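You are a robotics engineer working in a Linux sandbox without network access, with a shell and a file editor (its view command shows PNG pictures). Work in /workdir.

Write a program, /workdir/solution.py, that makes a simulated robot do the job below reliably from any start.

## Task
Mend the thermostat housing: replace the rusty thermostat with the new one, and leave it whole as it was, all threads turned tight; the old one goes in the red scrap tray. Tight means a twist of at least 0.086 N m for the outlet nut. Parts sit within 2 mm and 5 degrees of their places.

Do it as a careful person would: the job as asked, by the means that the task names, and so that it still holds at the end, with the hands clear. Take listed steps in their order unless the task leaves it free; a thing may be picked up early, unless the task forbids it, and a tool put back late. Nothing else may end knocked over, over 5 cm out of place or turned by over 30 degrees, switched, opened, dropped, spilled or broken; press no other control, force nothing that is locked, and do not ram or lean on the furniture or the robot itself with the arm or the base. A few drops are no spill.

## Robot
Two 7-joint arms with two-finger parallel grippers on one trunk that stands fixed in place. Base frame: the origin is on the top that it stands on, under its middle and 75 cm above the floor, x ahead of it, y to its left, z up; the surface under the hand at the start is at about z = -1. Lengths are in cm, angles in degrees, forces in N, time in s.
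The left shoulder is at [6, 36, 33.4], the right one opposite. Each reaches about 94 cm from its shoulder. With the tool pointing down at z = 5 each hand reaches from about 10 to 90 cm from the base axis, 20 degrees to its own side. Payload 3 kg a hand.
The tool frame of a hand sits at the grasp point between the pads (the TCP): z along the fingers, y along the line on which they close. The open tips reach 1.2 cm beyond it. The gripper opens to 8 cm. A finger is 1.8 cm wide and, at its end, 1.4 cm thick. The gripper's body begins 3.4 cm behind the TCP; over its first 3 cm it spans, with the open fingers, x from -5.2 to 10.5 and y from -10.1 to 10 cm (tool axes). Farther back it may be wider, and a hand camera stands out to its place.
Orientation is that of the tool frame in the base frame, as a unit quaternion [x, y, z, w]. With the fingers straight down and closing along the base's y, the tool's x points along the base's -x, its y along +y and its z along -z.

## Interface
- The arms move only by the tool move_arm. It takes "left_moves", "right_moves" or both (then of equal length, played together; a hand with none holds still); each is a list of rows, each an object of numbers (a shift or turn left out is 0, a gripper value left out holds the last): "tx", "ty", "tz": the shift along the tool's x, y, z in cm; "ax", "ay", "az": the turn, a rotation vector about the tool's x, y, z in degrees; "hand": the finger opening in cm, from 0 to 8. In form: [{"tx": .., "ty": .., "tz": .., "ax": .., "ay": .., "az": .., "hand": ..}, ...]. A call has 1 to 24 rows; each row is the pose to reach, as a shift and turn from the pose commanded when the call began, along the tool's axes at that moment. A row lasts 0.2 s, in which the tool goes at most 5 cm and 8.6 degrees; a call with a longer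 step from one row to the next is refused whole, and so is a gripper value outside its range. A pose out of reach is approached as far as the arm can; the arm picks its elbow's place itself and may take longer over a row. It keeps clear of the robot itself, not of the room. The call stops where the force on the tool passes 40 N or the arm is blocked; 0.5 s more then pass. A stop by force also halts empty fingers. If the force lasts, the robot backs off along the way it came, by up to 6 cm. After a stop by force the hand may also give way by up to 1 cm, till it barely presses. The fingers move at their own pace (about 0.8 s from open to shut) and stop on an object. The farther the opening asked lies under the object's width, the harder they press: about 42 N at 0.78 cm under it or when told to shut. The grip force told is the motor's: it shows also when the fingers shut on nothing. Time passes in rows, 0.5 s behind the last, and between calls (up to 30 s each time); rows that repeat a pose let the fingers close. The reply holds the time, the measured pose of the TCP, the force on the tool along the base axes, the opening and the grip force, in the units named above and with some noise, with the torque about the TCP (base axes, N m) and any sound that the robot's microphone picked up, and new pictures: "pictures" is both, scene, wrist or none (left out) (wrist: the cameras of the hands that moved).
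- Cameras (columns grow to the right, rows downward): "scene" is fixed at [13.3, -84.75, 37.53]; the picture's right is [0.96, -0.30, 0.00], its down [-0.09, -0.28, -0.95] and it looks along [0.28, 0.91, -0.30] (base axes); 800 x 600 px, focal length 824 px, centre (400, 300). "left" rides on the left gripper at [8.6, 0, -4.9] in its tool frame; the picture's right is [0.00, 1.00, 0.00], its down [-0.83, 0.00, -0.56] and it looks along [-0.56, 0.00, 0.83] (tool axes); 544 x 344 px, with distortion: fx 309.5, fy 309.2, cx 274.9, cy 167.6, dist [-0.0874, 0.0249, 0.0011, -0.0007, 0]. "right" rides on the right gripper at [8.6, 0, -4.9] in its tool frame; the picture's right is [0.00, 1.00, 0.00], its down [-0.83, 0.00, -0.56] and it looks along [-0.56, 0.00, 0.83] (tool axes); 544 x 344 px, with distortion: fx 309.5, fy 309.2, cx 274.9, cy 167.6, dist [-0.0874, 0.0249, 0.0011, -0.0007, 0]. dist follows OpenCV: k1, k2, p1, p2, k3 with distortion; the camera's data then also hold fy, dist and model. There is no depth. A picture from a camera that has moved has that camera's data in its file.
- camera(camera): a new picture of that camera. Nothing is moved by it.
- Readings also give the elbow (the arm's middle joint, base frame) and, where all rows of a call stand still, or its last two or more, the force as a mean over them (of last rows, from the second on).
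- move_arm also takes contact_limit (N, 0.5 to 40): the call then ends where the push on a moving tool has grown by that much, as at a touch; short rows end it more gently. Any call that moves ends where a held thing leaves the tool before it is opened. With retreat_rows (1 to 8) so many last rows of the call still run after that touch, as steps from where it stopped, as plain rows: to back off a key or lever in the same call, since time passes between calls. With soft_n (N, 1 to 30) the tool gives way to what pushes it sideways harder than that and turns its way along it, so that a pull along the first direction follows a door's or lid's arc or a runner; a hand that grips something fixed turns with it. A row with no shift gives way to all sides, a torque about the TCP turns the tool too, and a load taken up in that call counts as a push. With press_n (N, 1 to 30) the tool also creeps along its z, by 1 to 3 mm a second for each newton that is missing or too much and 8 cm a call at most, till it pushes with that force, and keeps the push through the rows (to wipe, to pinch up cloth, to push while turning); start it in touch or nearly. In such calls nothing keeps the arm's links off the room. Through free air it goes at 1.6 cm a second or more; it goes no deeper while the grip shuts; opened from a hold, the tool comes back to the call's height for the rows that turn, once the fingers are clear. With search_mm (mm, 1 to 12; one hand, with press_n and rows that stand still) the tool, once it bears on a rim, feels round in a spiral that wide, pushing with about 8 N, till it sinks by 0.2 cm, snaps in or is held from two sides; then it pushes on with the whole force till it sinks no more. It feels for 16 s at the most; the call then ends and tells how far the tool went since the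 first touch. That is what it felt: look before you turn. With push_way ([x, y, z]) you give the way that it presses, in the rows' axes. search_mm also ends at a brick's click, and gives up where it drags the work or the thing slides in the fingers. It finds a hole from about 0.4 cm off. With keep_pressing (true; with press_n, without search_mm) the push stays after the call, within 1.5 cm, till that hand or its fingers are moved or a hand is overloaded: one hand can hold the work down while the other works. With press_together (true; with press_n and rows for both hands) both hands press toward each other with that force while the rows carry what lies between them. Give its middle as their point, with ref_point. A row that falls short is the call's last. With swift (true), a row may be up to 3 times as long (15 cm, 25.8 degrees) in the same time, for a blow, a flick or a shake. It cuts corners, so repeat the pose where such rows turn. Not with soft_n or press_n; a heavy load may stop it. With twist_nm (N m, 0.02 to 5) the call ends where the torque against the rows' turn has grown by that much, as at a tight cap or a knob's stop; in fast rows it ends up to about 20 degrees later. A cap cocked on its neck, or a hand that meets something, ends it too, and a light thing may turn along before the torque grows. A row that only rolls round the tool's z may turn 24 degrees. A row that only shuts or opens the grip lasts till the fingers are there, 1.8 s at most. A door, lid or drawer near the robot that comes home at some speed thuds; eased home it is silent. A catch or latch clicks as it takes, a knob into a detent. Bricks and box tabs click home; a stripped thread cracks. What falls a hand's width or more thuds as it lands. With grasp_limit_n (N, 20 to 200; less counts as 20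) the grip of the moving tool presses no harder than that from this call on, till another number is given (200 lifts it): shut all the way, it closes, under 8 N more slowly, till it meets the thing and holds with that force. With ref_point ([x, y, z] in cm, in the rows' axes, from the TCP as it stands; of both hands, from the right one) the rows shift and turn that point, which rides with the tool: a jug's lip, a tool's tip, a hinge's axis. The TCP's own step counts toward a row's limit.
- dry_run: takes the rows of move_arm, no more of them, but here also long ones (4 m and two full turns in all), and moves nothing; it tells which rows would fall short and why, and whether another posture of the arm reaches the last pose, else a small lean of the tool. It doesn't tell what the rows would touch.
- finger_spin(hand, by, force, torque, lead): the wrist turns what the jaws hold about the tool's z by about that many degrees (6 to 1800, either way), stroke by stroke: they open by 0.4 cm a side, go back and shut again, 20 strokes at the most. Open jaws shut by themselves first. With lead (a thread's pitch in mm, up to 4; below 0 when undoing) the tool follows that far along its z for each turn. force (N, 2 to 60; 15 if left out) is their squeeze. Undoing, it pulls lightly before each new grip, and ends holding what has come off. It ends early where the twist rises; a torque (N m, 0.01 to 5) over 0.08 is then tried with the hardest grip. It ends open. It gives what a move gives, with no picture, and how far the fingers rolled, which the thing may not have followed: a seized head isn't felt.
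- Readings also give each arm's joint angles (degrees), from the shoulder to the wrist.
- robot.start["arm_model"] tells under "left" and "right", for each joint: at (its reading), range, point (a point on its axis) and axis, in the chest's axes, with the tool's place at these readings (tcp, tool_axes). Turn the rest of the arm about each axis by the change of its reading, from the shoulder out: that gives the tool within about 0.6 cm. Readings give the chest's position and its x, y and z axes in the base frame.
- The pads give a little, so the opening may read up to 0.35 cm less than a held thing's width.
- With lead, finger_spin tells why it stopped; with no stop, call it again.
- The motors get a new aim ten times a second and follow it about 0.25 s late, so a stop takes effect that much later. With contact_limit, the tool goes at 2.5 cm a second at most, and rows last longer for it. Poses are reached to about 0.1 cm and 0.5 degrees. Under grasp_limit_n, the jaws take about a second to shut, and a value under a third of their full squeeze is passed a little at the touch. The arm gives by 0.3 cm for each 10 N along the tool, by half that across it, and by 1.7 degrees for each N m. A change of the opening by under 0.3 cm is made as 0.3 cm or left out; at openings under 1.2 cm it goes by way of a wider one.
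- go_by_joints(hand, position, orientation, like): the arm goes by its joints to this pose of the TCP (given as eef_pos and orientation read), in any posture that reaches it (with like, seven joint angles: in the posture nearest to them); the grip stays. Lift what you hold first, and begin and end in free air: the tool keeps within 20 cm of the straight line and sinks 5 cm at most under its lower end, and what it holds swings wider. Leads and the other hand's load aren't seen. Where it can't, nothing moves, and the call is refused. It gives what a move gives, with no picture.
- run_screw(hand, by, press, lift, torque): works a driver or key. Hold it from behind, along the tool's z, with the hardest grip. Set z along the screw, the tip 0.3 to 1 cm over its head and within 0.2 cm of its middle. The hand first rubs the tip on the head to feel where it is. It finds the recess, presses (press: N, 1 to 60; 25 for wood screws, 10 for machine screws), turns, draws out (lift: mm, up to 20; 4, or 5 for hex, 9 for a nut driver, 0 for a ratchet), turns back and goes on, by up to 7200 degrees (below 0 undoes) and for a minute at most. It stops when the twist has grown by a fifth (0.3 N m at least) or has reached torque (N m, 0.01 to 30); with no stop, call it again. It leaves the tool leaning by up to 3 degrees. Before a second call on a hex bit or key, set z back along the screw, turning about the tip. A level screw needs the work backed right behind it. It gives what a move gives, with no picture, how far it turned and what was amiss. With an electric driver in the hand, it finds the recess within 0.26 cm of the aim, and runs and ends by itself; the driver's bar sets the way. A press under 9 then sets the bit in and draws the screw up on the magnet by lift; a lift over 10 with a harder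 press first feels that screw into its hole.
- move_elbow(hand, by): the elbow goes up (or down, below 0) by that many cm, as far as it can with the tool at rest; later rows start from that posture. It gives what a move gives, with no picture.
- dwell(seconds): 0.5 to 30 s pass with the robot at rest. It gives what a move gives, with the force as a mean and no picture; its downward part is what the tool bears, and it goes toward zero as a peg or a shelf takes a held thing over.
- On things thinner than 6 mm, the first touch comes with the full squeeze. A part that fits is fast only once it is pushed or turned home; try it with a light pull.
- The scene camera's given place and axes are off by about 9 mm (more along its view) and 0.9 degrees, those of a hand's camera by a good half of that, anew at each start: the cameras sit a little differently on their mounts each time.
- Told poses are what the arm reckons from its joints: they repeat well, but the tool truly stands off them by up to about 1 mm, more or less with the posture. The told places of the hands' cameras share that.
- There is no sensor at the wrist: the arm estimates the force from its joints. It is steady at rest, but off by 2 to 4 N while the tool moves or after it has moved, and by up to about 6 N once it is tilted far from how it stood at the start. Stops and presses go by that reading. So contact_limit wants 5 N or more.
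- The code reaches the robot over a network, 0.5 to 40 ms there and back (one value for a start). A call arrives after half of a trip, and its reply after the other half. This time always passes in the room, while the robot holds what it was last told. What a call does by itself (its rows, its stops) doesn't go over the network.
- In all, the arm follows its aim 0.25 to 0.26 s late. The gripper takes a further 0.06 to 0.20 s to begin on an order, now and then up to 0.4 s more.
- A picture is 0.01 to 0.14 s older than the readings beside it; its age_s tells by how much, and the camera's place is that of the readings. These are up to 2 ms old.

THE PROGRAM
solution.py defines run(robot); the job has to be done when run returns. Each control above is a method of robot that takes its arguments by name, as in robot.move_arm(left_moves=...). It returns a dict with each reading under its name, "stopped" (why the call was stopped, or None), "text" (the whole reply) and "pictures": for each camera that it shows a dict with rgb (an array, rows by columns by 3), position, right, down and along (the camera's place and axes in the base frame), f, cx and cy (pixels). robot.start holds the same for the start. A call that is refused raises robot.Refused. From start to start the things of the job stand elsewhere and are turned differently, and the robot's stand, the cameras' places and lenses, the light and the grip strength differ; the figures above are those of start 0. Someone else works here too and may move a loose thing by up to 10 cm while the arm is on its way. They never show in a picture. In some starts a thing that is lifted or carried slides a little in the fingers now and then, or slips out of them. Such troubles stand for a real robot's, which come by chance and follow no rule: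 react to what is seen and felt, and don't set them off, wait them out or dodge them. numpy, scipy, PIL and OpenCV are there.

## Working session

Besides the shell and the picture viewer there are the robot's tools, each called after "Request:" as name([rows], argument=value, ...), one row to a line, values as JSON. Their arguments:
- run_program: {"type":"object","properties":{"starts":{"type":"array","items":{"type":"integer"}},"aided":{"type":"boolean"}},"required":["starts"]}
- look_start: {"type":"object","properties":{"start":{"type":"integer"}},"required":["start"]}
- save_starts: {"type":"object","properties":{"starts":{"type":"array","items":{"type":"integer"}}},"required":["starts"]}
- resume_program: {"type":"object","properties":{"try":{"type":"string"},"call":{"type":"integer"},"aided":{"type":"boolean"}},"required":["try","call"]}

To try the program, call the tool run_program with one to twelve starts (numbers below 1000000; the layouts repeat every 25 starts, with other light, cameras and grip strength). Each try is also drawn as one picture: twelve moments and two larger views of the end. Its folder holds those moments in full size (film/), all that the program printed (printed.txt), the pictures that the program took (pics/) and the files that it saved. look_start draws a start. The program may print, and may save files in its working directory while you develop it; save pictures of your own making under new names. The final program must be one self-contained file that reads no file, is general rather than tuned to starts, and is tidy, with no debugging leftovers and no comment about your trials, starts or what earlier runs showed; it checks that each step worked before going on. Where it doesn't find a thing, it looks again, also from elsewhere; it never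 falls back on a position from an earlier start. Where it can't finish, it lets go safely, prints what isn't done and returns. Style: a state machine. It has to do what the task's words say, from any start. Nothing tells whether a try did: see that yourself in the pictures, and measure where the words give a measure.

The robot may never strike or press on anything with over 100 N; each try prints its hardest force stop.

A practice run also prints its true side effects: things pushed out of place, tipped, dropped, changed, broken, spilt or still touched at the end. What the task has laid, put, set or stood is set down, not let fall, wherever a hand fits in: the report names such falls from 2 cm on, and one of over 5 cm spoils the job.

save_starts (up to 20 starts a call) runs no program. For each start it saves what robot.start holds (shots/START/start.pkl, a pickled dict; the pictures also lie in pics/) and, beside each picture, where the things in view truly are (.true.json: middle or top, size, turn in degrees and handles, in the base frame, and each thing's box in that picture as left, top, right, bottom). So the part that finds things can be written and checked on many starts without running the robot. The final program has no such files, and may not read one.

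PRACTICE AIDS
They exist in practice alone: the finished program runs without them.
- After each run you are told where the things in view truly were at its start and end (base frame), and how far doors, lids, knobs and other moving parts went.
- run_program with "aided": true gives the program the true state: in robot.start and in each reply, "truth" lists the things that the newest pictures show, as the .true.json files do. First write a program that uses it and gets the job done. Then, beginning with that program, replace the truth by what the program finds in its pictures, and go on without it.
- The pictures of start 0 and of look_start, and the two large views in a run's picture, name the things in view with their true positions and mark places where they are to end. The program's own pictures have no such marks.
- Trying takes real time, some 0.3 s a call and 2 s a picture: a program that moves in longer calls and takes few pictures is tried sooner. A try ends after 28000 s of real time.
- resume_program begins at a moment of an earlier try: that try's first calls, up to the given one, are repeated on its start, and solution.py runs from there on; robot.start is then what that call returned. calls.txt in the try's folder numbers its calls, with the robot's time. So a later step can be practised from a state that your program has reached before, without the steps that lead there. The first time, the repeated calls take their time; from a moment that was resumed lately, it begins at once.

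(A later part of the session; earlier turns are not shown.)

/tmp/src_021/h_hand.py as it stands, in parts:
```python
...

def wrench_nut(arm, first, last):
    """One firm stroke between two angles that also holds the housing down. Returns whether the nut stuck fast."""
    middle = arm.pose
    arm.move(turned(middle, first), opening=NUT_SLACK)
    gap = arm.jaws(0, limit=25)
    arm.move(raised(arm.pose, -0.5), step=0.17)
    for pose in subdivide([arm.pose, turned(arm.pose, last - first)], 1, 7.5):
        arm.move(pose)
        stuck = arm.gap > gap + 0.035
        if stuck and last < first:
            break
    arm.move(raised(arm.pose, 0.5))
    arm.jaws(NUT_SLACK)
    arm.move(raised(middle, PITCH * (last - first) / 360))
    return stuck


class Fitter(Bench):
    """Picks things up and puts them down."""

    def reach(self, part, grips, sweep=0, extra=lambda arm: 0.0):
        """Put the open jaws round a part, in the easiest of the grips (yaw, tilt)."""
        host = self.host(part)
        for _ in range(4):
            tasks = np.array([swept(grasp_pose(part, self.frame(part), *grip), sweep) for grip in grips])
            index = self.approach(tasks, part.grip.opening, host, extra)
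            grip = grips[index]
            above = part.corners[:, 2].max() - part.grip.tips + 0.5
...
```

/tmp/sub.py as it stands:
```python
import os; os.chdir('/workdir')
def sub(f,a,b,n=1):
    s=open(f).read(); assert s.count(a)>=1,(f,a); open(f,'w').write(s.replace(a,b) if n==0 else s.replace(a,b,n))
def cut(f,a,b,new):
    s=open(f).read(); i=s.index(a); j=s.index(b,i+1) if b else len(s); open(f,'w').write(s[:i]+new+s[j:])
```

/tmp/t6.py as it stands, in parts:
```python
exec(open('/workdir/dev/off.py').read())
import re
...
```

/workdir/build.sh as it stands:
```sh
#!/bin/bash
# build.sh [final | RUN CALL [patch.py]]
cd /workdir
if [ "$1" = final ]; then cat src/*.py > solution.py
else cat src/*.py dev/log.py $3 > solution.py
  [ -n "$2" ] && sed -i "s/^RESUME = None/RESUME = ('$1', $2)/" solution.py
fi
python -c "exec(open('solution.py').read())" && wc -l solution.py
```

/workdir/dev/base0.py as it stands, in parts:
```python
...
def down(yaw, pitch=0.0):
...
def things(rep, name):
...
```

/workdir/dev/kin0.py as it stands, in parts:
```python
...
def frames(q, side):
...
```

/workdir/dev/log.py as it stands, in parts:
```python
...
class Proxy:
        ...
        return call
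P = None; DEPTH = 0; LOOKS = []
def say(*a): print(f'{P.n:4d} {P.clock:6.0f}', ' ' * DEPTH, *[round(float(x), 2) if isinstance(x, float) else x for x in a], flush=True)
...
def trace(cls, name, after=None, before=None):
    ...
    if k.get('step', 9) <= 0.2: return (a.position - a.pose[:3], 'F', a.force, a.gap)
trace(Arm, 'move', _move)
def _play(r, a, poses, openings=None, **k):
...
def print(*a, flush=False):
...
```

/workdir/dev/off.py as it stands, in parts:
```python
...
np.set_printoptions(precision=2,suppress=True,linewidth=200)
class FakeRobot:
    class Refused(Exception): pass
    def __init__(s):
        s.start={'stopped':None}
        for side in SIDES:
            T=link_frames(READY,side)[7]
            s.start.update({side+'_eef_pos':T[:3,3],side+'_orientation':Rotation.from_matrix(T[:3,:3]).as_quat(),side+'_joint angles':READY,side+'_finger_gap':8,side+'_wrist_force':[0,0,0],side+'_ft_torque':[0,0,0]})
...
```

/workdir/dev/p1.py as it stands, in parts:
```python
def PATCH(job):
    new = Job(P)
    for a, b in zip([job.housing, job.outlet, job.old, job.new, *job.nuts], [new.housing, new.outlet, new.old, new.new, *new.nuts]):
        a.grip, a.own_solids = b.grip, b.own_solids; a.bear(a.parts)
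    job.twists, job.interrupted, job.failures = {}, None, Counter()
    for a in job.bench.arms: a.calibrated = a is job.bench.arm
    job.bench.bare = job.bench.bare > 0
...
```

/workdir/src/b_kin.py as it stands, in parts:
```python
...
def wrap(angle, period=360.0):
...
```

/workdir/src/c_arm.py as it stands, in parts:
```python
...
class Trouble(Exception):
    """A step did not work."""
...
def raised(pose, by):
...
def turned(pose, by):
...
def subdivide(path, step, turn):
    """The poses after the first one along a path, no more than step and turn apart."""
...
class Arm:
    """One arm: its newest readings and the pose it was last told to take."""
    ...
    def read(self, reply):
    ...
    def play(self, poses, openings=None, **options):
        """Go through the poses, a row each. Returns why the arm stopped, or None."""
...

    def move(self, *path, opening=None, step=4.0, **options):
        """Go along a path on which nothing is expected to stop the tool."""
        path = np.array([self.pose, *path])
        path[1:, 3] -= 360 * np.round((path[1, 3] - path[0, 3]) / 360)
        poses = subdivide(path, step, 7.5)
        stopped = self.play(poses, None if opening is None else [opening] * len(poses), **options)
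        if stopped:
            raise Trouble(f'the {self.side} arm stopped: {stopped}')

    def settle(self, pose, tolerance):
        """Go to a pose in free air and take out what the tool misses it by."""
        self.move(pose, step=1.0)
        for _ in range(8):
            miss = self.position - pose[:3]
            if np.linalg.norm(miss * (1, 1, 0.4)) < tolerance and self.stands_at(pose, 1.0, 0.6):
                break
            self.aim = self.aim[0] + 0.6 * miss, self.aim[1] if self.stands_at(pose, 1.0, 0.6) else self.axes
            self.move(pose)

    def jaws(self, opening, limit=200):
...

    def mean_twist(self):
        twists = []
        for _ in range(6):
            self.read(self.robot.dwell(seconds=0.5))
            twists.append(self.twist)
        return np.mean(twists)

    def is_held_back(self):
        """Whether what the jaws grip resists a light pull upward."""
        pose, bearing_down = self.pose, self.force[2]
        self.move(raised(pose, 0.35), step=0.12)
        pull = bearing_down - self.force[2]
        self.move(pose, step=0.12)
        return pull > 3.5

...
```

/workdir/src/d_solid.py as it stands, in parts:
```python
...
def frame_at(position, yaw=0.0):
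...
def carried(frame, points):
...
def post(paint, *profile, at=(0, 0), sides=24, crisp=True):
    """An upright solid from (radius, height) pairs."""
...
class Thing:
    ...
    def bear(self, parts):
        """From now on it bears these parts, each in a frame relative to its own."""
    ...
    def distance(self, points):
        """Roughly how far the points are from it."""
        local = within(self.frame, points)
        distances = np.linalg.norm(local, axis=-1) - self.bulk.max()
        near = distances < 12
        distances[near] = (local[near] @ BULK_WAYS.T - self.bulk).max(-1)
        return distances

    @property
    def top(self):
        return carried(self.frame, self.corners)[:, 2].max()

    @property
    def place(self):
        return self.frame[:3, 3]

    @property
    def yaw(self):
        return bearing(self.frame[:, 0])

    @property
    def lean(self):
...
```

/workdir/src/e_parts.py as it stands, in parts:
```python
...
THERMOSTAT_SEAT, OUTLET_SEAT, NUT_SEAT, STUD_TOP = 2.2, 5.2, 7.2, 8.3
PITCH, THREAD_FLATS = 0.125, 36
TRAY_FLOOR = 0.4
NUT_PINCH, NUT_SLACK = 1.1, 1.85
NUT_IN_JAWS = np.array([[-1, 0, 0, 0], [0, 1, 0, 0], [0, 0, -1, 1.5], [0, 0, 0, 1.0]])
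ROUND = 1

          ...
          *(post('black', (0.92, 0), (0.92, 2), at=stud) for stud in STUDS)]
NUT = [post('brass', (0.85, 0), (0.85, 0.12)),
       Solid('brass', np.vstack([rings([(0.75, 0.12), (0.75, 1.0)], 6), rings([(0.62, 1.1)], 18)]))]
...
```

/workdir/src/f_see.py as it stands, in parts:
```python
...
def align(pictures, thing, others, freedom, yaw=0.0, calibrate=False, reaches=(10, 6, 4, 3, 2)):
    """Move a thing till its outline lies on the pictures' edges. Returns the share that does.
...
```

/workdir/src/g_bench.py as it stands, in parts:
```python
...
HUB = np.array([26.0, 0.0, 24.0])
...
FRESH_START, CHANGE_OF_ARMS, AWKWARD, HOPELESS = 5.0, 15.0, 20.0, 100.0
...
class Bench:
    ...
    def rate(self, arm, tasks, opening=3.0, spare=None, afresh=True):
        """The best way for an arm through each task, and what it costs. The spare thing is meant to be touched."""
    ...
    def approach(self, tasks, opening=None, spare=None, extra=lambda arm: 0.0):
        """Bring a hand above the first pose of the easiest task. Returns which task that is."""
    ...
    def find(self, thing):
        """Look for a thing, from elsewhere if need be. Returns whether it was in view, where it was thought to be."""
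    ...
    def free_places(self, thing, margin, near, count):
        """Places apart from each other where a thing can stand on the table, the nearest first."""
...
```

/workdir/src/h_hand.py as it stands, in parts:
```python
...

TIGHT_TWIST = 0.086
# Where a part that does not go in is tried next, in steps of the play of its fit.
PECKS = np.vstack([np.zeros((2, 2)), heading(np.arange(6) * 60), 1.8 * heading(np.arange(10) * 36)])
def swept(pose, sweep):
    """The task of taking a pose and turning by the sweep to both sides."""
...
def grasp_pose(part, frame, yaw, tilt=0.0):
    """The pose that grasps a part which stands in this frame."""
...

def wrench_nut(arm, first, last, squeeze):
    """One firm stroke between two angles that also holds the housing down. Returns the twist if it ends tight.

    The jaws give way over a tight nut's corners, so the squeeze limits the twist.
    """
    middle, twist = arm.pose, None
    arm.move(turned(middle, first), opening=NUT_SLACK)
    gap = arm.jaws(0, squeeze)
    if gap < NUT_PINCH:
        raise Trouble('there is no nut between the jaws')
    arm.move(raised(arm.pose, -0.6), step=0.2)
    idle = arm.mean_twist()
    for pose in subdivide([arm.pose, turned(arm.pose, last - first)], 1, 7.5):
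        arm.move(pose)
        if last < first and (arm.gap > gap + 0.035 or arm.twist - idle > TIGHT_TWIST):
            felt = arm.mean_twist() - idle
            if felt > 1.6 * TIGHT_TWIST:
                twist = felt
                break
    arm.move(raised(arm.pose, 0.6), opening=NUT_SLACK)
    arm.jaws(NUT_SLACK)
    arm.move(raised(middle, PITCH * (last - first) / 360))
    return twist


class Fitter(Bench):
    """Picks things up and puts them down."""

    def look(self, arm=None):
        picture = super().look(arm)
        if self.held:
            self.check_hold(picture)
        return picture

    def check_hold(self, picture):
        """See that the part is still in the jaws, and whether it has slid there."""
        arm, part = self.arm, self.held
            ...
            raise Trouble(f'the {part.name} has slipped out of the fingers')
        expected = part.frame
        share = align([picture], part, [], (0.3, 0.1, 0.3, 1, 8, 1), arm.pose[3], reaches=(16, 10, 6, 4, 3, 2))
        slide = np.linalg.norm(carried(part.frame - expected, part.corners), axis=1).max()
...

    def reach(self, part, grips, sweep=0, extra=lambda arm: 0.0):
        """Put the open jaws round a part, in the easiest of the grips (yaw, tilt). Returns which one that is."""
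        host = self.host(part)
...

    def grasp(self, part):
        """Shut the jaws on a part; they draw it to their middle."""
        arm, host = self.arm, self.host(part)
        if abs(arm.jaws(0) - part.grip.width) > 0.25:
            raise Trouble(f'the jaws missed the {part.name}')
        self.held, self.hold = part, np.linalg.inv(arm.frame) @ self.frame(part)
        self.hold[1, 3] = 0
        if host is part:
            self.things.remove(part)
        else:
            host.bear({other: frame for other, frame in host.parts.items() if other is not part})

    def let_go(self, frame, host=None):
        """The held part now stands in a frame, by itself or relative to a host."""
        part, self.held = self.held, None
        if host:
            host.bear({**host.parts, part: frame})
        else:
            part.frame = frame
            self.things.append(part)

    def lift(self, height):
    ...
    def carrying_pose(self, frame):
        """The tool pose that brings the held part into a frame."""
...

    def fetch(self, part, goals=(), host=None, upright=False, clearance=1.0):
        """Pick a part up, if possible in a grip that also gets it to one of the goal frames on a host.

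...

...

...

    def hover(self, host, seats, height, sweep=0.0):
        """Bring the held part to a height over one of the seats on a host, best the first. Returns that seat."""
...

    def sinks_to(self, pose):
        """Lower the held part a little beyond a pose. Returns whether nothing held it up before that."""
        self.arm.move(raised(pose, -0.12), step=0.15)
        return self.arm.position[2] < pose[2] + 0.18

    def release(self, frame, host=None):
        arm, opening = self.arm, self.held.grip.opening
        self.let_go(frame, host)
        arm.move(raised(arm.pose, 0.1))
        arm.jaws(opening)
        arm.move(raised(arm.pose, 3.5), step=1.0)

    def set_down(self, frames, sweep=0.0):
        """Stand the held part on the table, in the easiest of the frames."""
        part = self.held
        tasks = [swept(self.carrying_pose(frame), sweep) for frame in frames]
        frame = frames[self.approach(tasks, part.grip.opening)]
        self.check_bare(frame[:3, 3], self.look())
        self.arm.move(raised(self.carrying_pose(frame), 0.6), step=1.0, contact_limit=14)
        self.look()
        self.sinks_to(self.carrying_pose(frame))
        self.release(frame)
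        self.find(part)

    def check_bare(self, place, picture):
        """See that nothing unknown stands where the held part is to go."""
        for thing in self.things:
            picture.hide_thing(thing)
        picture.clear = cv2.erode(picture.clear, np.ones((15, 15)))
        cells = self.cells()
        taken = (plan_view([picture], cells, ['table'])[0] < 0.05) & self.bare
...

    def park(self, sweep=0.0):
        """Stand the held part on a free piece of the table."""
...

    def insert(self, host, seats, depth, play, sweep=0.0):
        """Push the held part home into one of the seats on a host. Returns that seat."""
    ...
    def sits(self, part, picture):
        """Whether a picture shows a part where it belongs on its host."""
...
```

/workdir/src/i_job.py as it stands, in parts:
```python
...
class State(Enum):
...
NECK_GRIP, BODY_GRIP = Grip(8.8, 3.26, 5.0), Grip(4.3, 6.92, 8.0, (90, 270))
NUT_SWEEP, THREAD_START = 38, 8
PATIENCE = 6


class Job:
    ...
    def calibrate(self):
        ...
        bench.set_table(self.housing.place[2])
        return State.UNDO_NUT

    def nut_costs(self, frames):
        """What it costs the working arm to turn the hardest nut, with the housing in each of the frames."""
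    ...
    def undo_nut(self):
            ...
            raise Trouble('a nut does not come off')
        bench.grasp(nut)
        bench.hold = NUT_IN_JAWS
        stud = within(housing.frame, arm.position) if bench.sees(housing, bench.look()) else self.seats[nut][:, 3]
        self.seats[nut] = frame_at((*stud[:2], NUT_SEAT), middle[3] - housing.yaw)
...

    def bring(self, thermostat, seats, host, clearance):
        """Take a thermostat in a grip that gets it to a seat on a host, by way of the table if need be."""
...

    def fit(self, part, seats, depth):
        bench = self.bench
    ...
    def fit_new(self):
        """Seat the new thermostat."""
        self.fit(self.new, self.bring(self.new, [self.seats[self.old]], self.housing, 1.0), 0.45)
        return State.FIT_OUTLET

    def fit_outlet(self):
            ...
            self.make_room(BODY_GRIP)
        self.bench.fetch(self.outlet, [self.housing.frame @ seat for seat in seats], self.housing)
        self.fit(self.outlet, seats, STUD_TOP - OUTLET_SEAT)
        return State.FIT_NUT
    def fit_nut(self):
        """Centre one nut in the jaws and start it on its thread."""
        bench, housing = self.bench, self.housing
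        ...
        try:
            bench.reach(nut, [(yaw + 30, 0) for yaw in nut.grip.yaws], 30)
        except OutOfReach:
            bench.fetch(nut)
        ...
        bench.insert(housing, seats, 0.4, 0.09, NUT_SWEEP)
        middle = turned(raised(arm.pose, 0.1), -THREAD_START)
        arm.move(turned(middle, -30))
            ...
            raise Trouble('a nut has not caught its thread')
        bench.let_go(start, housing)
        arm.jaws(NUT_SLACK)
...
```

```bash
cd /workdir && export OMP_NUM_THREADS=1 OPENBLAS_NUM_THREADS=1; python - <<'E'
exec(open('/tmp/sub.py').read())
sub('src/e_parts.py',"NUT = [post('brass', (0.85, 0), (0.85, 0.12)),","NUT = [post('brass', (0.8, 0), (0.85, 0.12)),")
E
python /tmp/t6.py 021_start0 021_start1 021_start3 021_start4 021_start15 | cut -c1-170 | sed 's/z [0-9.]*//g'; python - <<'E'
exec(open('/tmp/sub.py').read())
H='src/h_hand.py'; J='src/i_job.py'
sub('src/e_parts.py',"NUT_IN_JAWS = np.array([[-1, 0, 0, 0], [0, 1, 0, 0], [0, 0, -1, 1.5], [0, 0, 0, 1.0]])\n","")
sub('dev/log.py',"P = None;","NUT_IN_JAWS = np.array([[-1, 0, 0, 0], [0, 1, 0, 0], [0, 0, -1, 1.5], [0, 0, 0, 1.0]])\nP = None;")
sub('dev/off.py',"class FakeRobot","NUT_IN_JAWS = np.array([[-1, 0, 0, 0], [0, 1, 0, 0], [0, 0, -1, 1.5], [0, 0, 0, 1.0]])\nclass FakeRobot")
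cut(H,"        expected = part.frame\n","    def reach(",'''        expected, wide = part.frame, part.radius > 2
        freedom = 0.3 * wide, 0.1 * wide, 0.3, wide, 8 * wide, 3 * wide
        share = align([picture], part, self.things, freedom, arm.pose[3], reaches=(16, 10, 6, 4, 3, 2))
        if share > 0.55 and np.linalg.norm(carried(part.frame - expected, part.corners), axis=1).max() > 0.12:
            self.hold = np.linalg.inv(arm.frame) @ part.frame
        part.frame = arm.frame @ self.hold

''')
cut(H,"    def grasp(","    def let_go(",'''    def grasp(self, part):
        """Shut the jaws on a part, which draws it to their middle, and see where along the pads it lies."""
        arm, host = self.arm, self.host(part)
        if abs(arm.jaws(0) - part.grip.width) > 0.25:
            raise Trouble(f'the jaws missed the {part.name}')
        part.frame = self.frame(part)
        if host is part:
            self.things.remove(part)
        else:
            host.bear({other: frame for other, frame in host.parts.items() if other is not part})
        turn = (arm.pose[3] - part.yaw) * part.alike_all_round
        hold = np.linalg.inv(arm.frame) @ part.frame @ frame_at(0, turn - wrap(turn, part.period))
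        hold[1, 3] = 0
        part.frame = arm.frame @ hold
        if align([self.look()], part, self.things, (0.2, 0, 0, 0, 0, 0), arm.pose[3]) > 0.7:
            hold = np.linalg.inv(arm.frame) @ part.frame
        self.held, self.hold = part, hold

''')
cut(H,"    def fetch(","    def hover(",'''    def fetch(self, part, goals=(), host=None, clearance=1.0, sweep=0.0, upright=False):
        """Pick a part up, if possible in a grip that also gets it to one of the goal frames on a host.

        Returns whether it does. Upright: the tool may not be tilted at the goal.
        """
        tilts = [0, -15, 15, 30, 42] if self.host(part) is part else [0]
        grips = np.array(list(product(part.grip.yaws, tilts)))
        kinds, kind_of = np.unique(grips * (not part.alike_all_round, 1), axis=0, return_inverse=True)

        @cache
        def onward(arm):
            costs = HOPELESS * upright * (kinds[:, 1] != 0)
            if goals:
                tasks = np.array([swept(grasp_pose(part, goal, *kind), sweep) for goal in goals for kind in kinds])
                costs += self.rate(arm, tasks, spare=host)[0].reshape(len(goals), -1).min(0)
            return np.minimum(costs, 2 * AWKWARD)[kind_of.ravel()]

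        index = self.reach(part, grips, extra=lambda arm: onward(arm) + abs(grips[:, 1]) / 5)
        self.grasp(part)
        self.lift(clearance)
        return onward(self.arm)[index] < 2 * AWKWARD

''')
cut(H,"    def sinks_to(","    def check_bare(",'''    def sinks_to(self, pose):
        """Lower the held part a little beyond a pose. Returns whether nothing held it up before that."""
        self.arm.go(raised(pose, -0.12), step=0.1)
        return self.arm.position[2] < pose[2] + 0.18

    def lower(self, frame):
        """Lower the held part the last bit, till it stands in a frame."""
        if not any(self.sinks_to(self.carrying_pose(frame)) for _ in range(2)):
            if self.arm.position[2] > self.carrying_pose(frame)[2] + 0.5:
                raise Trouble(f'the {self.held.name} does not come down')

    def release(self, frame, host=None):
        arm, opening = self.arm, self.held.grip.opening
        self.let_go(frame, host)
        arm.move(raised(arm.pose, 0.1))
        arm.jaws(opening)
        arm.move(raised(arm.pose, 3.5), step=1.0)

    def set_down(self, frames):
        """Stand the held part on the table, in the easiest of the frames."""
        part = self.held
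        frame = frames[self.approach([[self.carrying_pose(frame)] for frame in frames], part.grip.opening)]
        self.check_bare(frame[:3, 3], self.look())
        self.arm.move(raised(self.carrying_pose(frame), 0.6), step=1.0, contact_limit=14)
        self.look()
        self.lower(frame)
        self.release(frame)
        self.find(part)

''')
cut(H,"    def park(","    def insert(",'''    def park(self):
        """Stand the held part on a free piece of the table."""
        places = self.free_places(self.held, 1.0 + 2.0 / self.held.radius, (self.arm.position + HUB) / 2, 24)
        self.set_down([frame_at(place, self.held.yaw + yaw) for place in places for yaw in range(0, 360, 60)])

''')
cut('src/c_arm.py',"    def move(","    def settle(",'''    def go(self, *path, opening=None, step=4.0, **options):
        """Go along a path by so many cm a row. Returns why the arm stopped, or None."""
        path = np.array([self.pose, *path])
        path[1:, 3] -= 360 * np.round((path[1, 3] - path[0, 3]) / 360)
        poses = subdivide(path, step, 7.5)
        return self.play(poses, None if opening is None else [opening] * len(poses), **options)

    def move(self, *path, **options):
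        """Go along a path on which nothing is expected to stop the tool."""
        stopped = self.go(*path, **options)
        if stopped:
            raise Trouble(f'the {self.side} arm stopped: {stopped}')

''')
sub('src/d_solid.py','''    @property
    def top(self):''','''    @property
    def alike_all_round(self):
        return self.period <= 60

    @property
    def top(self):''')
sub(J,"NUT_SWEEP, THREAD_START = 38, 8\n","NUT_SWEEP, THREAD_START = 38, 8\nUNSCREWED = frame_at((0, 0, THREAD_FLATS * PITCH / 6), THREAD_START)\n")
cut(J,"        bench.grasp(nut)\n        bench.hold = NUT_IN_JAWS\n        stud","        return State.UNDO_NUT\n\n    def remove",'''        housing.bear({**housing.parts, nut: self.seats[nut] @ UNSCREWED})
        bench.grasp(nut)
        bench.lift(1.0)
        bench.park()
''')
cut(J,"    def bring(","    def fit(",'''    def bring(self, part, host, seats, **options):
        """Take a part in a grip that gets it to one of the seats on a host, by way of the table if need be."""
        for _ in range(3):
            goals = [host.frame @ seat for seat in seats]
            if self.bench.fetch(part, goals, host, upright=host is self.housing, **options):
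                return
            self.bench.park()
        raise Trouble(f'no grip gets the {part.name} to the {host.name}')

    def scrap_old(self):
        """Stand the rusty thermostat in the scrap tray."""
        bench, tray = self.bench, self.tray
        seats = [frame_at((x, 0, TRAY_FLOOR), yaw) for x in (0, -2, 2) for yaw in self.old.grip.yaws]
        self.bring(self.old, tray, seats, clearance=3.5)
        seat = bench.hover(tray, seats, 0.6)
        bench.lower(tray.frame @ seat)
        bench.release(seat, tray)
        bench.sits(self.old, bench.look())
        return State.FIT_NEW

''')
sub(J,"""        self.fit(self.new, self.bring(self.new, [self.seats[self.old]], self.housing, 1.0), 0.45)
""","""        seats = [frame_at((0, 0, THERMOSTAT_SEAT), yaw) for yaw in self.new.grip.yaws]
        self.bring(self.new, self.housing, seats)
        self.fit(self.new, seats, 0.45)
""")
sub(J,"""        self.bench.fetch(self.outlet, [self.housing.frame @ seat for seat in seats], self.housing)
""","""        self.bring(self.outlet, self.housing, seats)
""")
cut(J,"        try:\n            bench.reach(nut, [(yaw + 30","        middle = turned(raised",'''        seats = [self.seats[nut] @ UNSCREWED @ frame_at(0, yaw) for yaw in (0, 180)]
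        self.bring(nut, housing, seats, sweep=NUT_SWEEP)
        bench.insert(housing, seats, 0.4, 0.09, NUT_SWEEP)
        arm = bench.arm
''')
sub(J,"bench.let_go(start, housing)","bench.let_go(seats[0] @ frame_at(0, -THREAD_START), housing)")
sub(J,'"""Centre one nut in the jaws and start it on its thread."""','"""Start one nut on its thread."""')
sub('dev/log.py',"trace(Arm, 'move', _move)","trace(Arm, 'go', _move)")
sub('dev/p1.py',"    job.twists,","    job.seats.update({a: new.seats[b] for a, b in zip(job.nuts, new.nuts)})\n    job.twists,")
E
./build.sh 021_start3 353 dev/p1.py
```

```text
021_start0   72 | 0.85 1.00 nut [ 0.04 -0.02] nut-stud [-0.02 -0.02]  | 0.84 1.00 nut [ 0.05 -0.04] nut-stud [-0.04 -0.05] 
021_start0  123 | 0.88 0.00 nut [-0. -0.] nut-stud [0.13 0.02]  | 0.75 0.68 nut [-0.12  0.04] nut-stud [-0.04  0.03] 
021_start0  175 | 0.74 0.00 nut [0. 0.] nut-stud [-0.03 -0.03]  | 0.84 0.58 nut [-0.12 -0.04] nut-stud [-0.06 -0.09] 
021_start1   74 | 0.83 1.00 nut [-0.03  0.03] nut-stud [-0.05  0.03]  | 0.84 1.00 nut [-0.    0.02] nut-stud [-0.03 -0.04] 
021_start1  127 | 0.88 0.00 nut [ 0. -0.] nut-stud [0.07 0.  ]  | 0.89 1.00 nut [-0.07  0.02] nut-stud [0.05 0.  ] 
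021_start1  179 | 0.90 0.47 nut [-0.1  -0.02] nut-stud [-0.08 -0.06]  | 0.91 0.97 nut [-0.04 -0.  ] nut-stud [-0.03 -0.09] 
021_start3   94 | 0.85 1.00 nut [-0.08 -0.01] nut-stud [0.04 0.02]  | 0.83 0.97 nut [-0.05  0.  ] nut-stud [0.04 0.01] 
021_start3  145 | 0.87 0.00 nut [-0. -0.] nut-stud [0.07 0.02]  | 0.90 0.43 nut [-0.19  0.04] nut-stud [-0.12  0.04] 
021_start3  200 | 0.82 0.97 nut [-0.07  0.  ] nut-stud [-0.02 -0.  ]  | 0.82 0.94 nut [0.02 0.04] nut-stud [-0.01 -0.01] 
021_start4   70 | 0.80 0.96 nut [ 0.18 -0.04] nut-stud [ 0.06 -0.04]  | 0.82 0.92 nut [ 0.2 -0. ] nut-stud [ 0.07 -0.02] 
021_start15  101 | 0.85 0.95 nut [0.14 0.04] nut-stud [0.05 0.01]  | 0.86 0.88 nut [0.13 0.06] nut-stud [ 0.04 -0.01] 
021_start15  153 | 0.93 0.98 nut [-0.04  0.02] nut-stud [-0.07 -0.  ]  | 0.95 1.00 nut [-0.07 -0.  ] nut-stud [-0.06 -0.04] 
021_start15  209 | 0.85 0.00 nut [-0.  0.] nut-stud [0.06 0.02]  | 0.88 0.55 nut [-0.11  0.03] nut-stud [-0.03  0.04] 
1634 solution.py
```

Request:
resume_program(try="021_start3", call=353, aided=true)

```text
start 3: the program ran to its end; ended at 1135 s after 262 calls; force stops 0; side effects: none; picture: runs/026_start3/film.png
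truly, at the start (base frame, cm): thermostat housing middle [11.6, 15.7, 3.5], turned -48.0 degrees; new thermostat middle [16.4, -3.9, 1.4], turned -3.0 degrees; water outlet middle [12.7, 17.3, 7.5], turned -48.0 degrees; outlet nut middle [15.5, 19.8, 7.0], turned -48.0 degrees; outlet nut middle [12.8, 11.6, 7.0], turned -48.0 degrees; scrap top [25.7, 36.3, -0.3], turned -96.0 degrees; leaflet middle [51.0, 16.9, 12.6], turned -84.0 degrees; red scrap tray middle [25.7, 36.3, 0.8], turned -96.0 degrees
truly, at the end (base frame, cm): thermostat housing middle [11.7, 15.6, 3.5], turned -48.0 degrees; water outlet middle [12.8, 17.3, 7.5], turned -48.0 degrees; outlet nut middle [15.6, 19.7, 7.1], turned -168.0 degrees; outlet nut middle [7.1, 18.0, 7.1], turned 153.0 degrees; outlet nut middle [12.9, 11.5, 7.1], turned 168.0 degrees; rusty thermostat middle [25.5, 33.6, 1.8], turned -27.0 degrees; scrap top [25.7, 36.3, -0.3], turned -96.0 degrees; leaflet middle [51.0, 16.9, 12.6], turned -84.0 degrees
Done. Twists of the nuts: 0.21 N m, 0.21 N m, 0.30 N m
```

```bash
cd /workdir && cut -c1-230 runs/026_start3/log.txt | grep -v "sees housing True\|approach\|settle" | head -70
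```

```text
 353      0  fit_nut ========= cpu 0
 357    647   sees nut True 1.0 [32.75 -5.01 -0.67] 169.44 err [-0.05 -0.01 -0.02] 0.4 tilt 0
 359    649    spot nut 0.77 [27.35 -2.01 -0.67] 137.43 0.0 err [-0.05  0.09 -0.02] -28.6 tilt 0
 359    649   sees nut True 0.99 [27.35 -2.01 -0.67] 136.04 err [-0.05  0.09 -0.02] -30.0 tilt 0
 363    654   sees nut True 0.91 [27.33 -2.17 -0.67] 135.97 err [-0.07 -0.07 -0.02] 30.0 tilt 0
 365    656   sees nut True 1.0 [27.33 -2.1  -0.67] 135.7 err [-0.07  0.   -0.02] 29.7 tilt 0
 370    660   grasp nut 1.41 29.6 [-0.04 -0.    1.53] F [1.3 0.5 2.4]
 372    661   check_hold nut 1.0 gap 1.41 fit [-0.04  0.    1.47] [ 0. -0.  0.] hold [-0.04 -0.    1.53]  err [-0.06  0.05 -0.02] 29.7 tilt 0
 376    666   check_hold nut 1.0 gap 1.41 fit [-0.04  0.    1.6 ] [ 0. -0. -0.] hold [-0.04 -0.    1.53]  err [-0.02 -0.03  0.07] 29.4 tilt 1
 378    667   check_hold nut 1.0 gap 1.41 fit [-0.04  0.    1.59] [-0. -0.  0.] hold [-0.04 -0.    1.53]  err [-0.02 -0.02  0.04] 29.4 tilt 0
 386    674   go [-0.03  0.02  0.11] F [0.5 0.  5. ] 1.41
 387    674   check_hold nut 1.0 gap 1.41 fit [-0.04  0.    1.58] [ 0. -0.  0.] hold [-0.04 -0.    1.53]  err [ 0.01 -0.03  0.02] 29.4 tilt 0
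 389    677   go [-0.05 -0.04 -0.24] F [-0.2  0.2 -5.4] 1.41
 390    678   go [0.02 0.06 0.02] F [ 0.9  1.3 -0.8] 1.41
 392    681  tighten_nut ========= cpu 2
 410    779    go [0.04 0.01 0.59] F [-1.6 -5.3 13.1] 1.27
 435    803   wrench_nut -60 0.21 [-0.14] 1.27/-0.03 [-0.02] 1.27/-0.08 1.27/-0.10 1.27/0.06 [0.07] 1.86/-0.14 err [-0.04 -0.16  0.08] -0.5 tilt 0 hyaw [-44.0]
 437    804   sits nut True 0.92 [0.04 0.06 0.11] 0.91 err [ 0.03 -0.01 -0.02] -0.6 tilt 0
 437    804  fit_nut ========= cpu 3
 441    808   sees nut True 0.97 [24.85 -9.01 -0.67] 171.86 err [ 0.05 -0.01 -0.02] 0.9 tilt 0
 443    810   sees nut True 0.92 [24.78 -9.05 -0.67] 171.77 err [-0.02 -0.05 -0.02] 0.8 tilt 0
 449    815   grasp nut 1.25 30.0 [0.02 0.   1.56] F [-0.1  0.9  1.4]
 451    816   check_hold nut 1.0 gap 1.25 fit [0.02 0.   1.63] [ 0. -0. -0.] hold [0.02 0.   1.56]  err [-0.   -0.01  0.06] 0.8 tilt 0
 455    820   check_hold nut 0.98 gap 1.25 fit [ 0.02 -0.    1.63] [-0. -0. -0.] hold [0.02 0.   1.56]  err [-0.06  0.05  0.01] 1.0 tilt 0
 457    822   check_hold nut 0.0 gap 1.25 fit [0.02 0.   1.56] [ 0. -0.  0.] hold [0.02 0.   1.56]  err [-0.06 -0.03  0.07] 1.1 tilt 0
 466    830   go [-0.02 -0.06  0.12] F [ 0.1 -2.5  3.5] 1.25
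 467    830   check_hold nut 0.0 gap 1.25 fit [0.02 0.   1.56] [ 0.  0. -0.] hold [0.02 0.   1.56]  err [-0.04 -0.04  0.03] 0.1 tilt 0
 469    832   go [-0.01 -0.1  -0.28] F [ 1.2  1.2 -6.1] 1.25
 470    834   go [-0.08 -0.03  0.02] F [-0.4  1.  -0.6] 1.25
 472    836  tighten_nut ========= cpu 4
 490    934    go [-0.04  0.04  0.58] F [-1.6 -4.6 14.7] 1.27
 506    949   wrench_nut -60 0.21 [-0.11] 1.27/0.10 [0.10] err [-0.05 -0.12  0.11] -22.5 tilt 0 hyaw [-45.0]
 508    951   sits nut True 1.0 [-0.01  0.01  0.01] 0.29 err [-0.06 -0.01 -0.02] -22.1 tilt 0
 508    951  fit_nut ========= cpu 5
 512    955   sees nut True 0.94 [ 34.19 -10.06  -0.67] 113.55 err [-0.01 -0.06 -0.02] 0.5 tilt 0
 514    957   sees nut True 0.9 [ 34.12 -10.04  -0.67] 113.69 err [-0.08 -0.04 -0.02] 0.7 tilt 0
 520    961   grasp nut 1.25 30.0 [-0.02 -0.    1.54] F [0.4 0.4 2.5]
 522    962   check_hold nut 0.97 gap 1.25 fit [-0.02  0.    1.59] [-0. -0. -0.] hold [-0.02 -0.    1.54]  err [-0.13  0.    0.02] 0.7 tilt 0
 526    967   check_hold nut 1.0 gap 1.25 fit [-0.02 -0.    1.59] [ 0.  0. -0.] hold [-0.02 -0.    1.54]  err [-0.03  0.04  0.04] -0.1 tilt 0
 528    968   check_hold nut 1.0 gap 1.25 fit [-0.01 -0.    1.6 ] [ 0. -0.  0.] hold [-0.02 -0.    1.54]  err [-0.07  0.08  0.03] -0.0 tilt 0
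 531    972   go [0.01 0.01 0.1 ] F [-0.5 -1.   4.4] 1.25
 532    972   check_hold nut 0.97 gap 1.25 fit [-0.02 -0.    1.54] [ 0. -0.  0.] hold [-0.02 -0.    1.54]  err [-0.02  0.01  0.01] -0.0 tilt 0
 534    975   go [-0.   -0.04 -0.3 ] F [ 0.6  0.6 -4.9] 1.25
 535    976   go [ 0.05 -0.04 -0.01] F [ 0.6 -1.2  0.2] 1.25
 537    978  tighten_nut ========= cpu 6
 555   1079    go [ 0.03 -0.01  0.45] F [-2.3 -3.3 13.4] 1.44
 585   1108   wrench_nut -60 0.3 [-0.13] 1.44/-0.01 [-0.01] 1.44/0.02 [-0.03] 1.44/0.17 [0.16] 1.84/-0.14 err [-0.08  0.04  0.08] 24.0 tilt 0 hyaw [-46.0]
 587   1109   sits nut False 1.0 [ 0.05 -0.13  0.17] 0.44 err [-0.01  0.03 -0.02] 22.8 tilt 0
 587   1109  fit_nut ========= cpu 7
 587   1109  put_back ========= cpu 7
 599   1119   grasp housing 3.2 30.6 [-0.08 -0.   10.01] F [0.2 0.2 0.8]
 601   1120   check_hold housing 0.92 gap 3.2 fit [-0.1   0.07 10.01] [-0.2 -0.1 -0.1] hold [-0.08 -0.   10.01]  err [-0.03 -0.02  0.09] -0.3 tilt 0
 605   1123   check_hold housing 0.89 gap 3.2 fit [-0.14  0.04 10.04] [ 0.  -0.2 -0.2] hold [-0.08 -0.   10.01]  err [-0.08 -0.    0.13] -0.7 tilt 0
 607   1124   check_hold housing 0.89 gap 3.2 fit [-0.14  0.03 10.  ] [-0.  -0.2 -0.3] hold [-0.08 -0.   10.01]  err [-0.07 -0.05  0.15] -0.7 tilt 0
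 608   1126   go [ 0.06 -0.01  0.16] F [ 0.   0.8 -3.1] 3.2
 612   1129  inspect ========= cpu 9
Done. Twists of the nuts: 0.21 N m, 0.21 N m, 0.30 N m
 615   1135  END
```

```bash
cd /workdir && grep -m2 -B2 "wrench_nut" runs/021_start15/log.txt | cut -c1-200; cat > dev/p2.py <<'E'
def run(robot):
    global P
    P = Proxy(robot)
    a = Arm(P, 'left')
    p = a.pose.copy()
    def tr():
        r = robot.camera(camera='left')
        return [(t['yaw']) for t in r.get('truth', []) if ('nut' in t['name'] and np.linalg.norm(t['centre'][:2] - p[:2]) < 1) or 'hous' in t['name']]
    for F in (0, 20, 25, 32, 200):
        a.move(turned(p, 20), opening=1.85); a.move(p)
        if F: a.jaws(0, F); a.move(raised(p, -0.6 - 0.3 * (F > 30)), step=0.21)
        o = [f'[{a.mean_twist():.2f}]', a.reply['left_grasp_force'], tr()]
        for k in range(7):
            a.play([turned(a.pose, -3)]); o.append(f'{a.gap:.2f}/{a.twist:.2f}')
        T = []
        for k in range(5): a.read(robot.dwell(seconds=0.5)); T.append(a.twist)
        o += [T, tr()]
        a.jaws(1.85); o.append(f'open {a.twist:.2f}')
        a.move(raised(a.pose, p[2] - a.pose[2]))
        print(F, *o)
E
./build.sh "" "" dev/p2.py
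```

```text
  67     84   settle [ 0.02 -0.01  0.08] [0.07 0.25] F [2.2 0.4 0.7]
  71     87   settle [-0.03 -0.    0.01] [0.07 0.25] F [ 2.4 -0.2  1. ]
  71     87   wrench_nut 
  74     91    move [-0.    0.03  0.49] F [-1.   4.6 13.2] 1.26
  81     98   wrench_nut 30 False 1.26/0.00 1.26/0.18 1.26/0.31 1.26/0.14 1.26/0.14 err [ 0.02 -0.01 -0.01] -29.2 tilt 0
1645 solution.py
```

Request:
resume_program(try="021_start15", call=71, aided=true)

```text
start 15: the program ran to its end; ended at 206 s after 128 calls; force stops 0; side effects: none; picture: runs/027_start15/film.png
truly, at the start (base frame, cm): thermostat housing middle [9.4, -20.1, 3.9], turned -67.0 degrees; new thermostat middle [24.4, -46.2, 1.8], turned -147.0 degrees; water outlet middle [10.9, -18.9, 7.9], turned -67.0 degrees; outlet nut middle [14.4, -17.5, 7.5], turned -67.0 degrees; outlet nut middle [5.8, -16.4, 7.5], turned -67.0 degrees; outlet nut middle [9.2, -24.4, 7.5], turned -67.0 degrees; rusty thermostat middle [9.8, -19.4, 4.0], turned -67.0 degrees; scrap top [21.1, 7.2, 0.1], turned -102.0 degrees; leaflet middle [44.0, -22.3, 13.0], turned -95.0 degrees
truly, at the end (base frame, cm): thermostat housing middle [22.6, -15.7, 3.9], turned -63.0 degrees; new thermostat middle [24.4, -46.2, 1.8], turned -147.0 degrees; water outlet middle [24.1, -14.4, 7.9], turned -63.0 degrees; outlet nut middle [27.5, -12.7, 7.5], turned -77.0 degrees; outlet nut middle [18.9, -12.2, 7.5], turned -63.0 degrees; outlet nut middle [22.7, -20.0, 7.5], turned -63.0 degrees; rusty thermostat middle [23.0, -15.0, 4.0], turned -63.0 degrees; scrap top [21.1, 7.2, 0.1], turned -102.0 degrees; leaflet middle [44.0, -22.3, 13.0], turned -95.0 degrees; red scrap tray middle [21.1, 7.2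, 1.2], turned -102.0 degrees
0 [0.33] 0.0 [-63.0, -63.0] 1.82/0.35 1.82/0.22 1.82/0.18 1.82/0.20 1.82/0.00 1.82/0.03 1.82/0.15 [0.14, 0.13, 0.14, 0.15, 0.13] [-63.0, -63.0] open 0.14
20 [0.18] 20.4 [-63.0, -63.0] 1.26/0.28 1.29/0.35 1.29/0.34 1.29/0.37 1.33/0.34 1.36/0.20 1.36/0.24 [0.22, 0.2, 0.2, 0.21, 0.22] [-63.0, -69.0] open 0.08
25 [0.07] 24.9 [-63.0, -68.0] 1.26/0.26 1.26/0.55 1.26/0.55 1.29/0.53 1.29/0.33 1.33/0.36 1.36/0.31 [0.22, 0.28, 0.26, 0.22, 0.22] [-63.0, -70.0] open 0.10
32 [0.16] 28.3 [-63.0, -69.0] 1.26/0.03 1.26/0.22 1.26/0.46 1.26/0.38 1.29/0.44 1.29/0.32 1.33/0.24 [0.19, 0.16, 0.11, 0.1, 0.1] [-63.0, -72.0] open 0.10
200 [0.07] 42.1 [-63.0, -71.0] 1.26/0.10 1.23/0.29 1.23/0.38 1.23/0.53 1.26/0.57 1.26/0.68 1.29/0.54 [0.41, 0.41, 0.38, 0.3, 0.29] [-63.0, -77.0] open 0.20
```

```bash
cd /workdir && python - <<'E'
exec(open('/tmp/sub.py').read())
H='src/h_hand.py'; J='src/i_job.py'; A='src/c_arm.py'
cut(A,"    def mean_twist(","    def is_held_back(","")
sub(A,'''    def go(self, *path, opening=None, step=4.0, **options):
        """Go along a path by so many cm a row.''','''    def go(self, *path, opening=None, step=4.0, turn=7.5, **options):
        """Go along a path by so many cm and degrees a row.''')
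sub(A,"poses = subdivide(path, step, 7.5)","poses = subdivide(path, step, turn)")
cut(H,"def wrench_nut(","class Fitter",'''def wrench_nut(arm, first, last):
    """One firm stroke between two angles that also holds the housing down. Returns the twist if the nut sticks fast.

    A nut that sticks pries the jaws apart, so their squeeze limits the twist. That is read as its drop when they open.
    """
    middle, twist = arm.pose, 0.0
    arm.move(turned(middle, first), opening=NUT_SLACK, turn=20)
    narrowest = arm.jaws(0, WRENCH_SQUEEZE)
    if narrowest < NUT_PINCH:
        raise Trouble('there is no nut between the jaws')
    arm.move(raised(arm.pose, -0.6), step=0.3)
    for pose in subdivide([arm.pose, turned(arm.pose, last - first)], 1, 15):
        arm.move(pose)
        narrowest = min(narrowest, arm.gap)
        if last < first and arm.gap > narrowest + 0.05:
            twist = arm.twist
            arm.jaws(NUT_SLACK)
            twist -= arm.twist
            break
    else:
        arm.move(raised(arm.pose, 0.6), step=0.3)
        arm.jaws(NUT_SLACK)
    arm.move(raised(middle, PITCH * (last - first) / 360 * (not twist)))
    return twist


''')
sub(H,"TIGHT_TWIST = 0.086\n","TIGHT_TWIST, WRENCH_SQUEEZE = 0.086, 26\n")
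E
sed -n '/^def wrench_nut/,/^class/p' src/h_hand.py >/dev/null
```

```text
(no output)
```

```bash
cd /workdir && ls && ls src dev && wc -l src/* && cat build.sh && cat /tmp/sub.py
```

```text
build.sh
dev
mont.py
pics
runs
shots
solution.py
src
start0
view
dev:
aid.py
base0.py
dims.json
e1.py
e10.py
e11.py
e12.py
e13.py
e2.py
e3.py
e4.py
e5.py
e6.py
e7.py
e8.py
e9.py
geo.py
geofit.py
kin0.py
layouts.json
layouts.py
log.py
mount0.npy
off.py
p1.py
p2.py
v.py
z.py

src:
a_head.py
b_kin.py
c_arm.py
d_solid.py
e_parts.py
f_see.py
g_bench.py
h_hand.py
i_job.py
   16 src/a_head.py
  149 src/b_kin.py
  138 src/c_arm.py
  131 src/d_solid.py
   46 src/e_parts.py
  252 src/f_see.py
  237 src/g_bench.py
  256 src/h_hand.py
  271 src/i_job.py
 1496 total
#!/bin/bash
# build.sh [final | RUN CALL [patch.py]]
cd /workdir
if [ "$1" = final ]; then cat src/*.py > solution.py
else cat src/*.py dev/log.py $3 > solution.py
  [ -n "$2" ] && sed -i "s/^RESUME = None/RESUME = ('$1', $2)/" solution.py
fi
python -c "exec(open('solution.py').read())" && wc -l solution.py
import os; os.chdir('/workdir')
def sub(f,a,b,n=1):
    s=open(f).read(); assert s.count(a)>=1,(f,a); open(f,'w').write(s.replace(a,b) if n==0 else s.replace(a,b,n))
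def cut(f,a,b,new):
    s=open(f).read(); i=s.index(a); j=s.index(b,i+1) if b else len(s); open(f,'w').write(s[:i]+new+s[j:])
```

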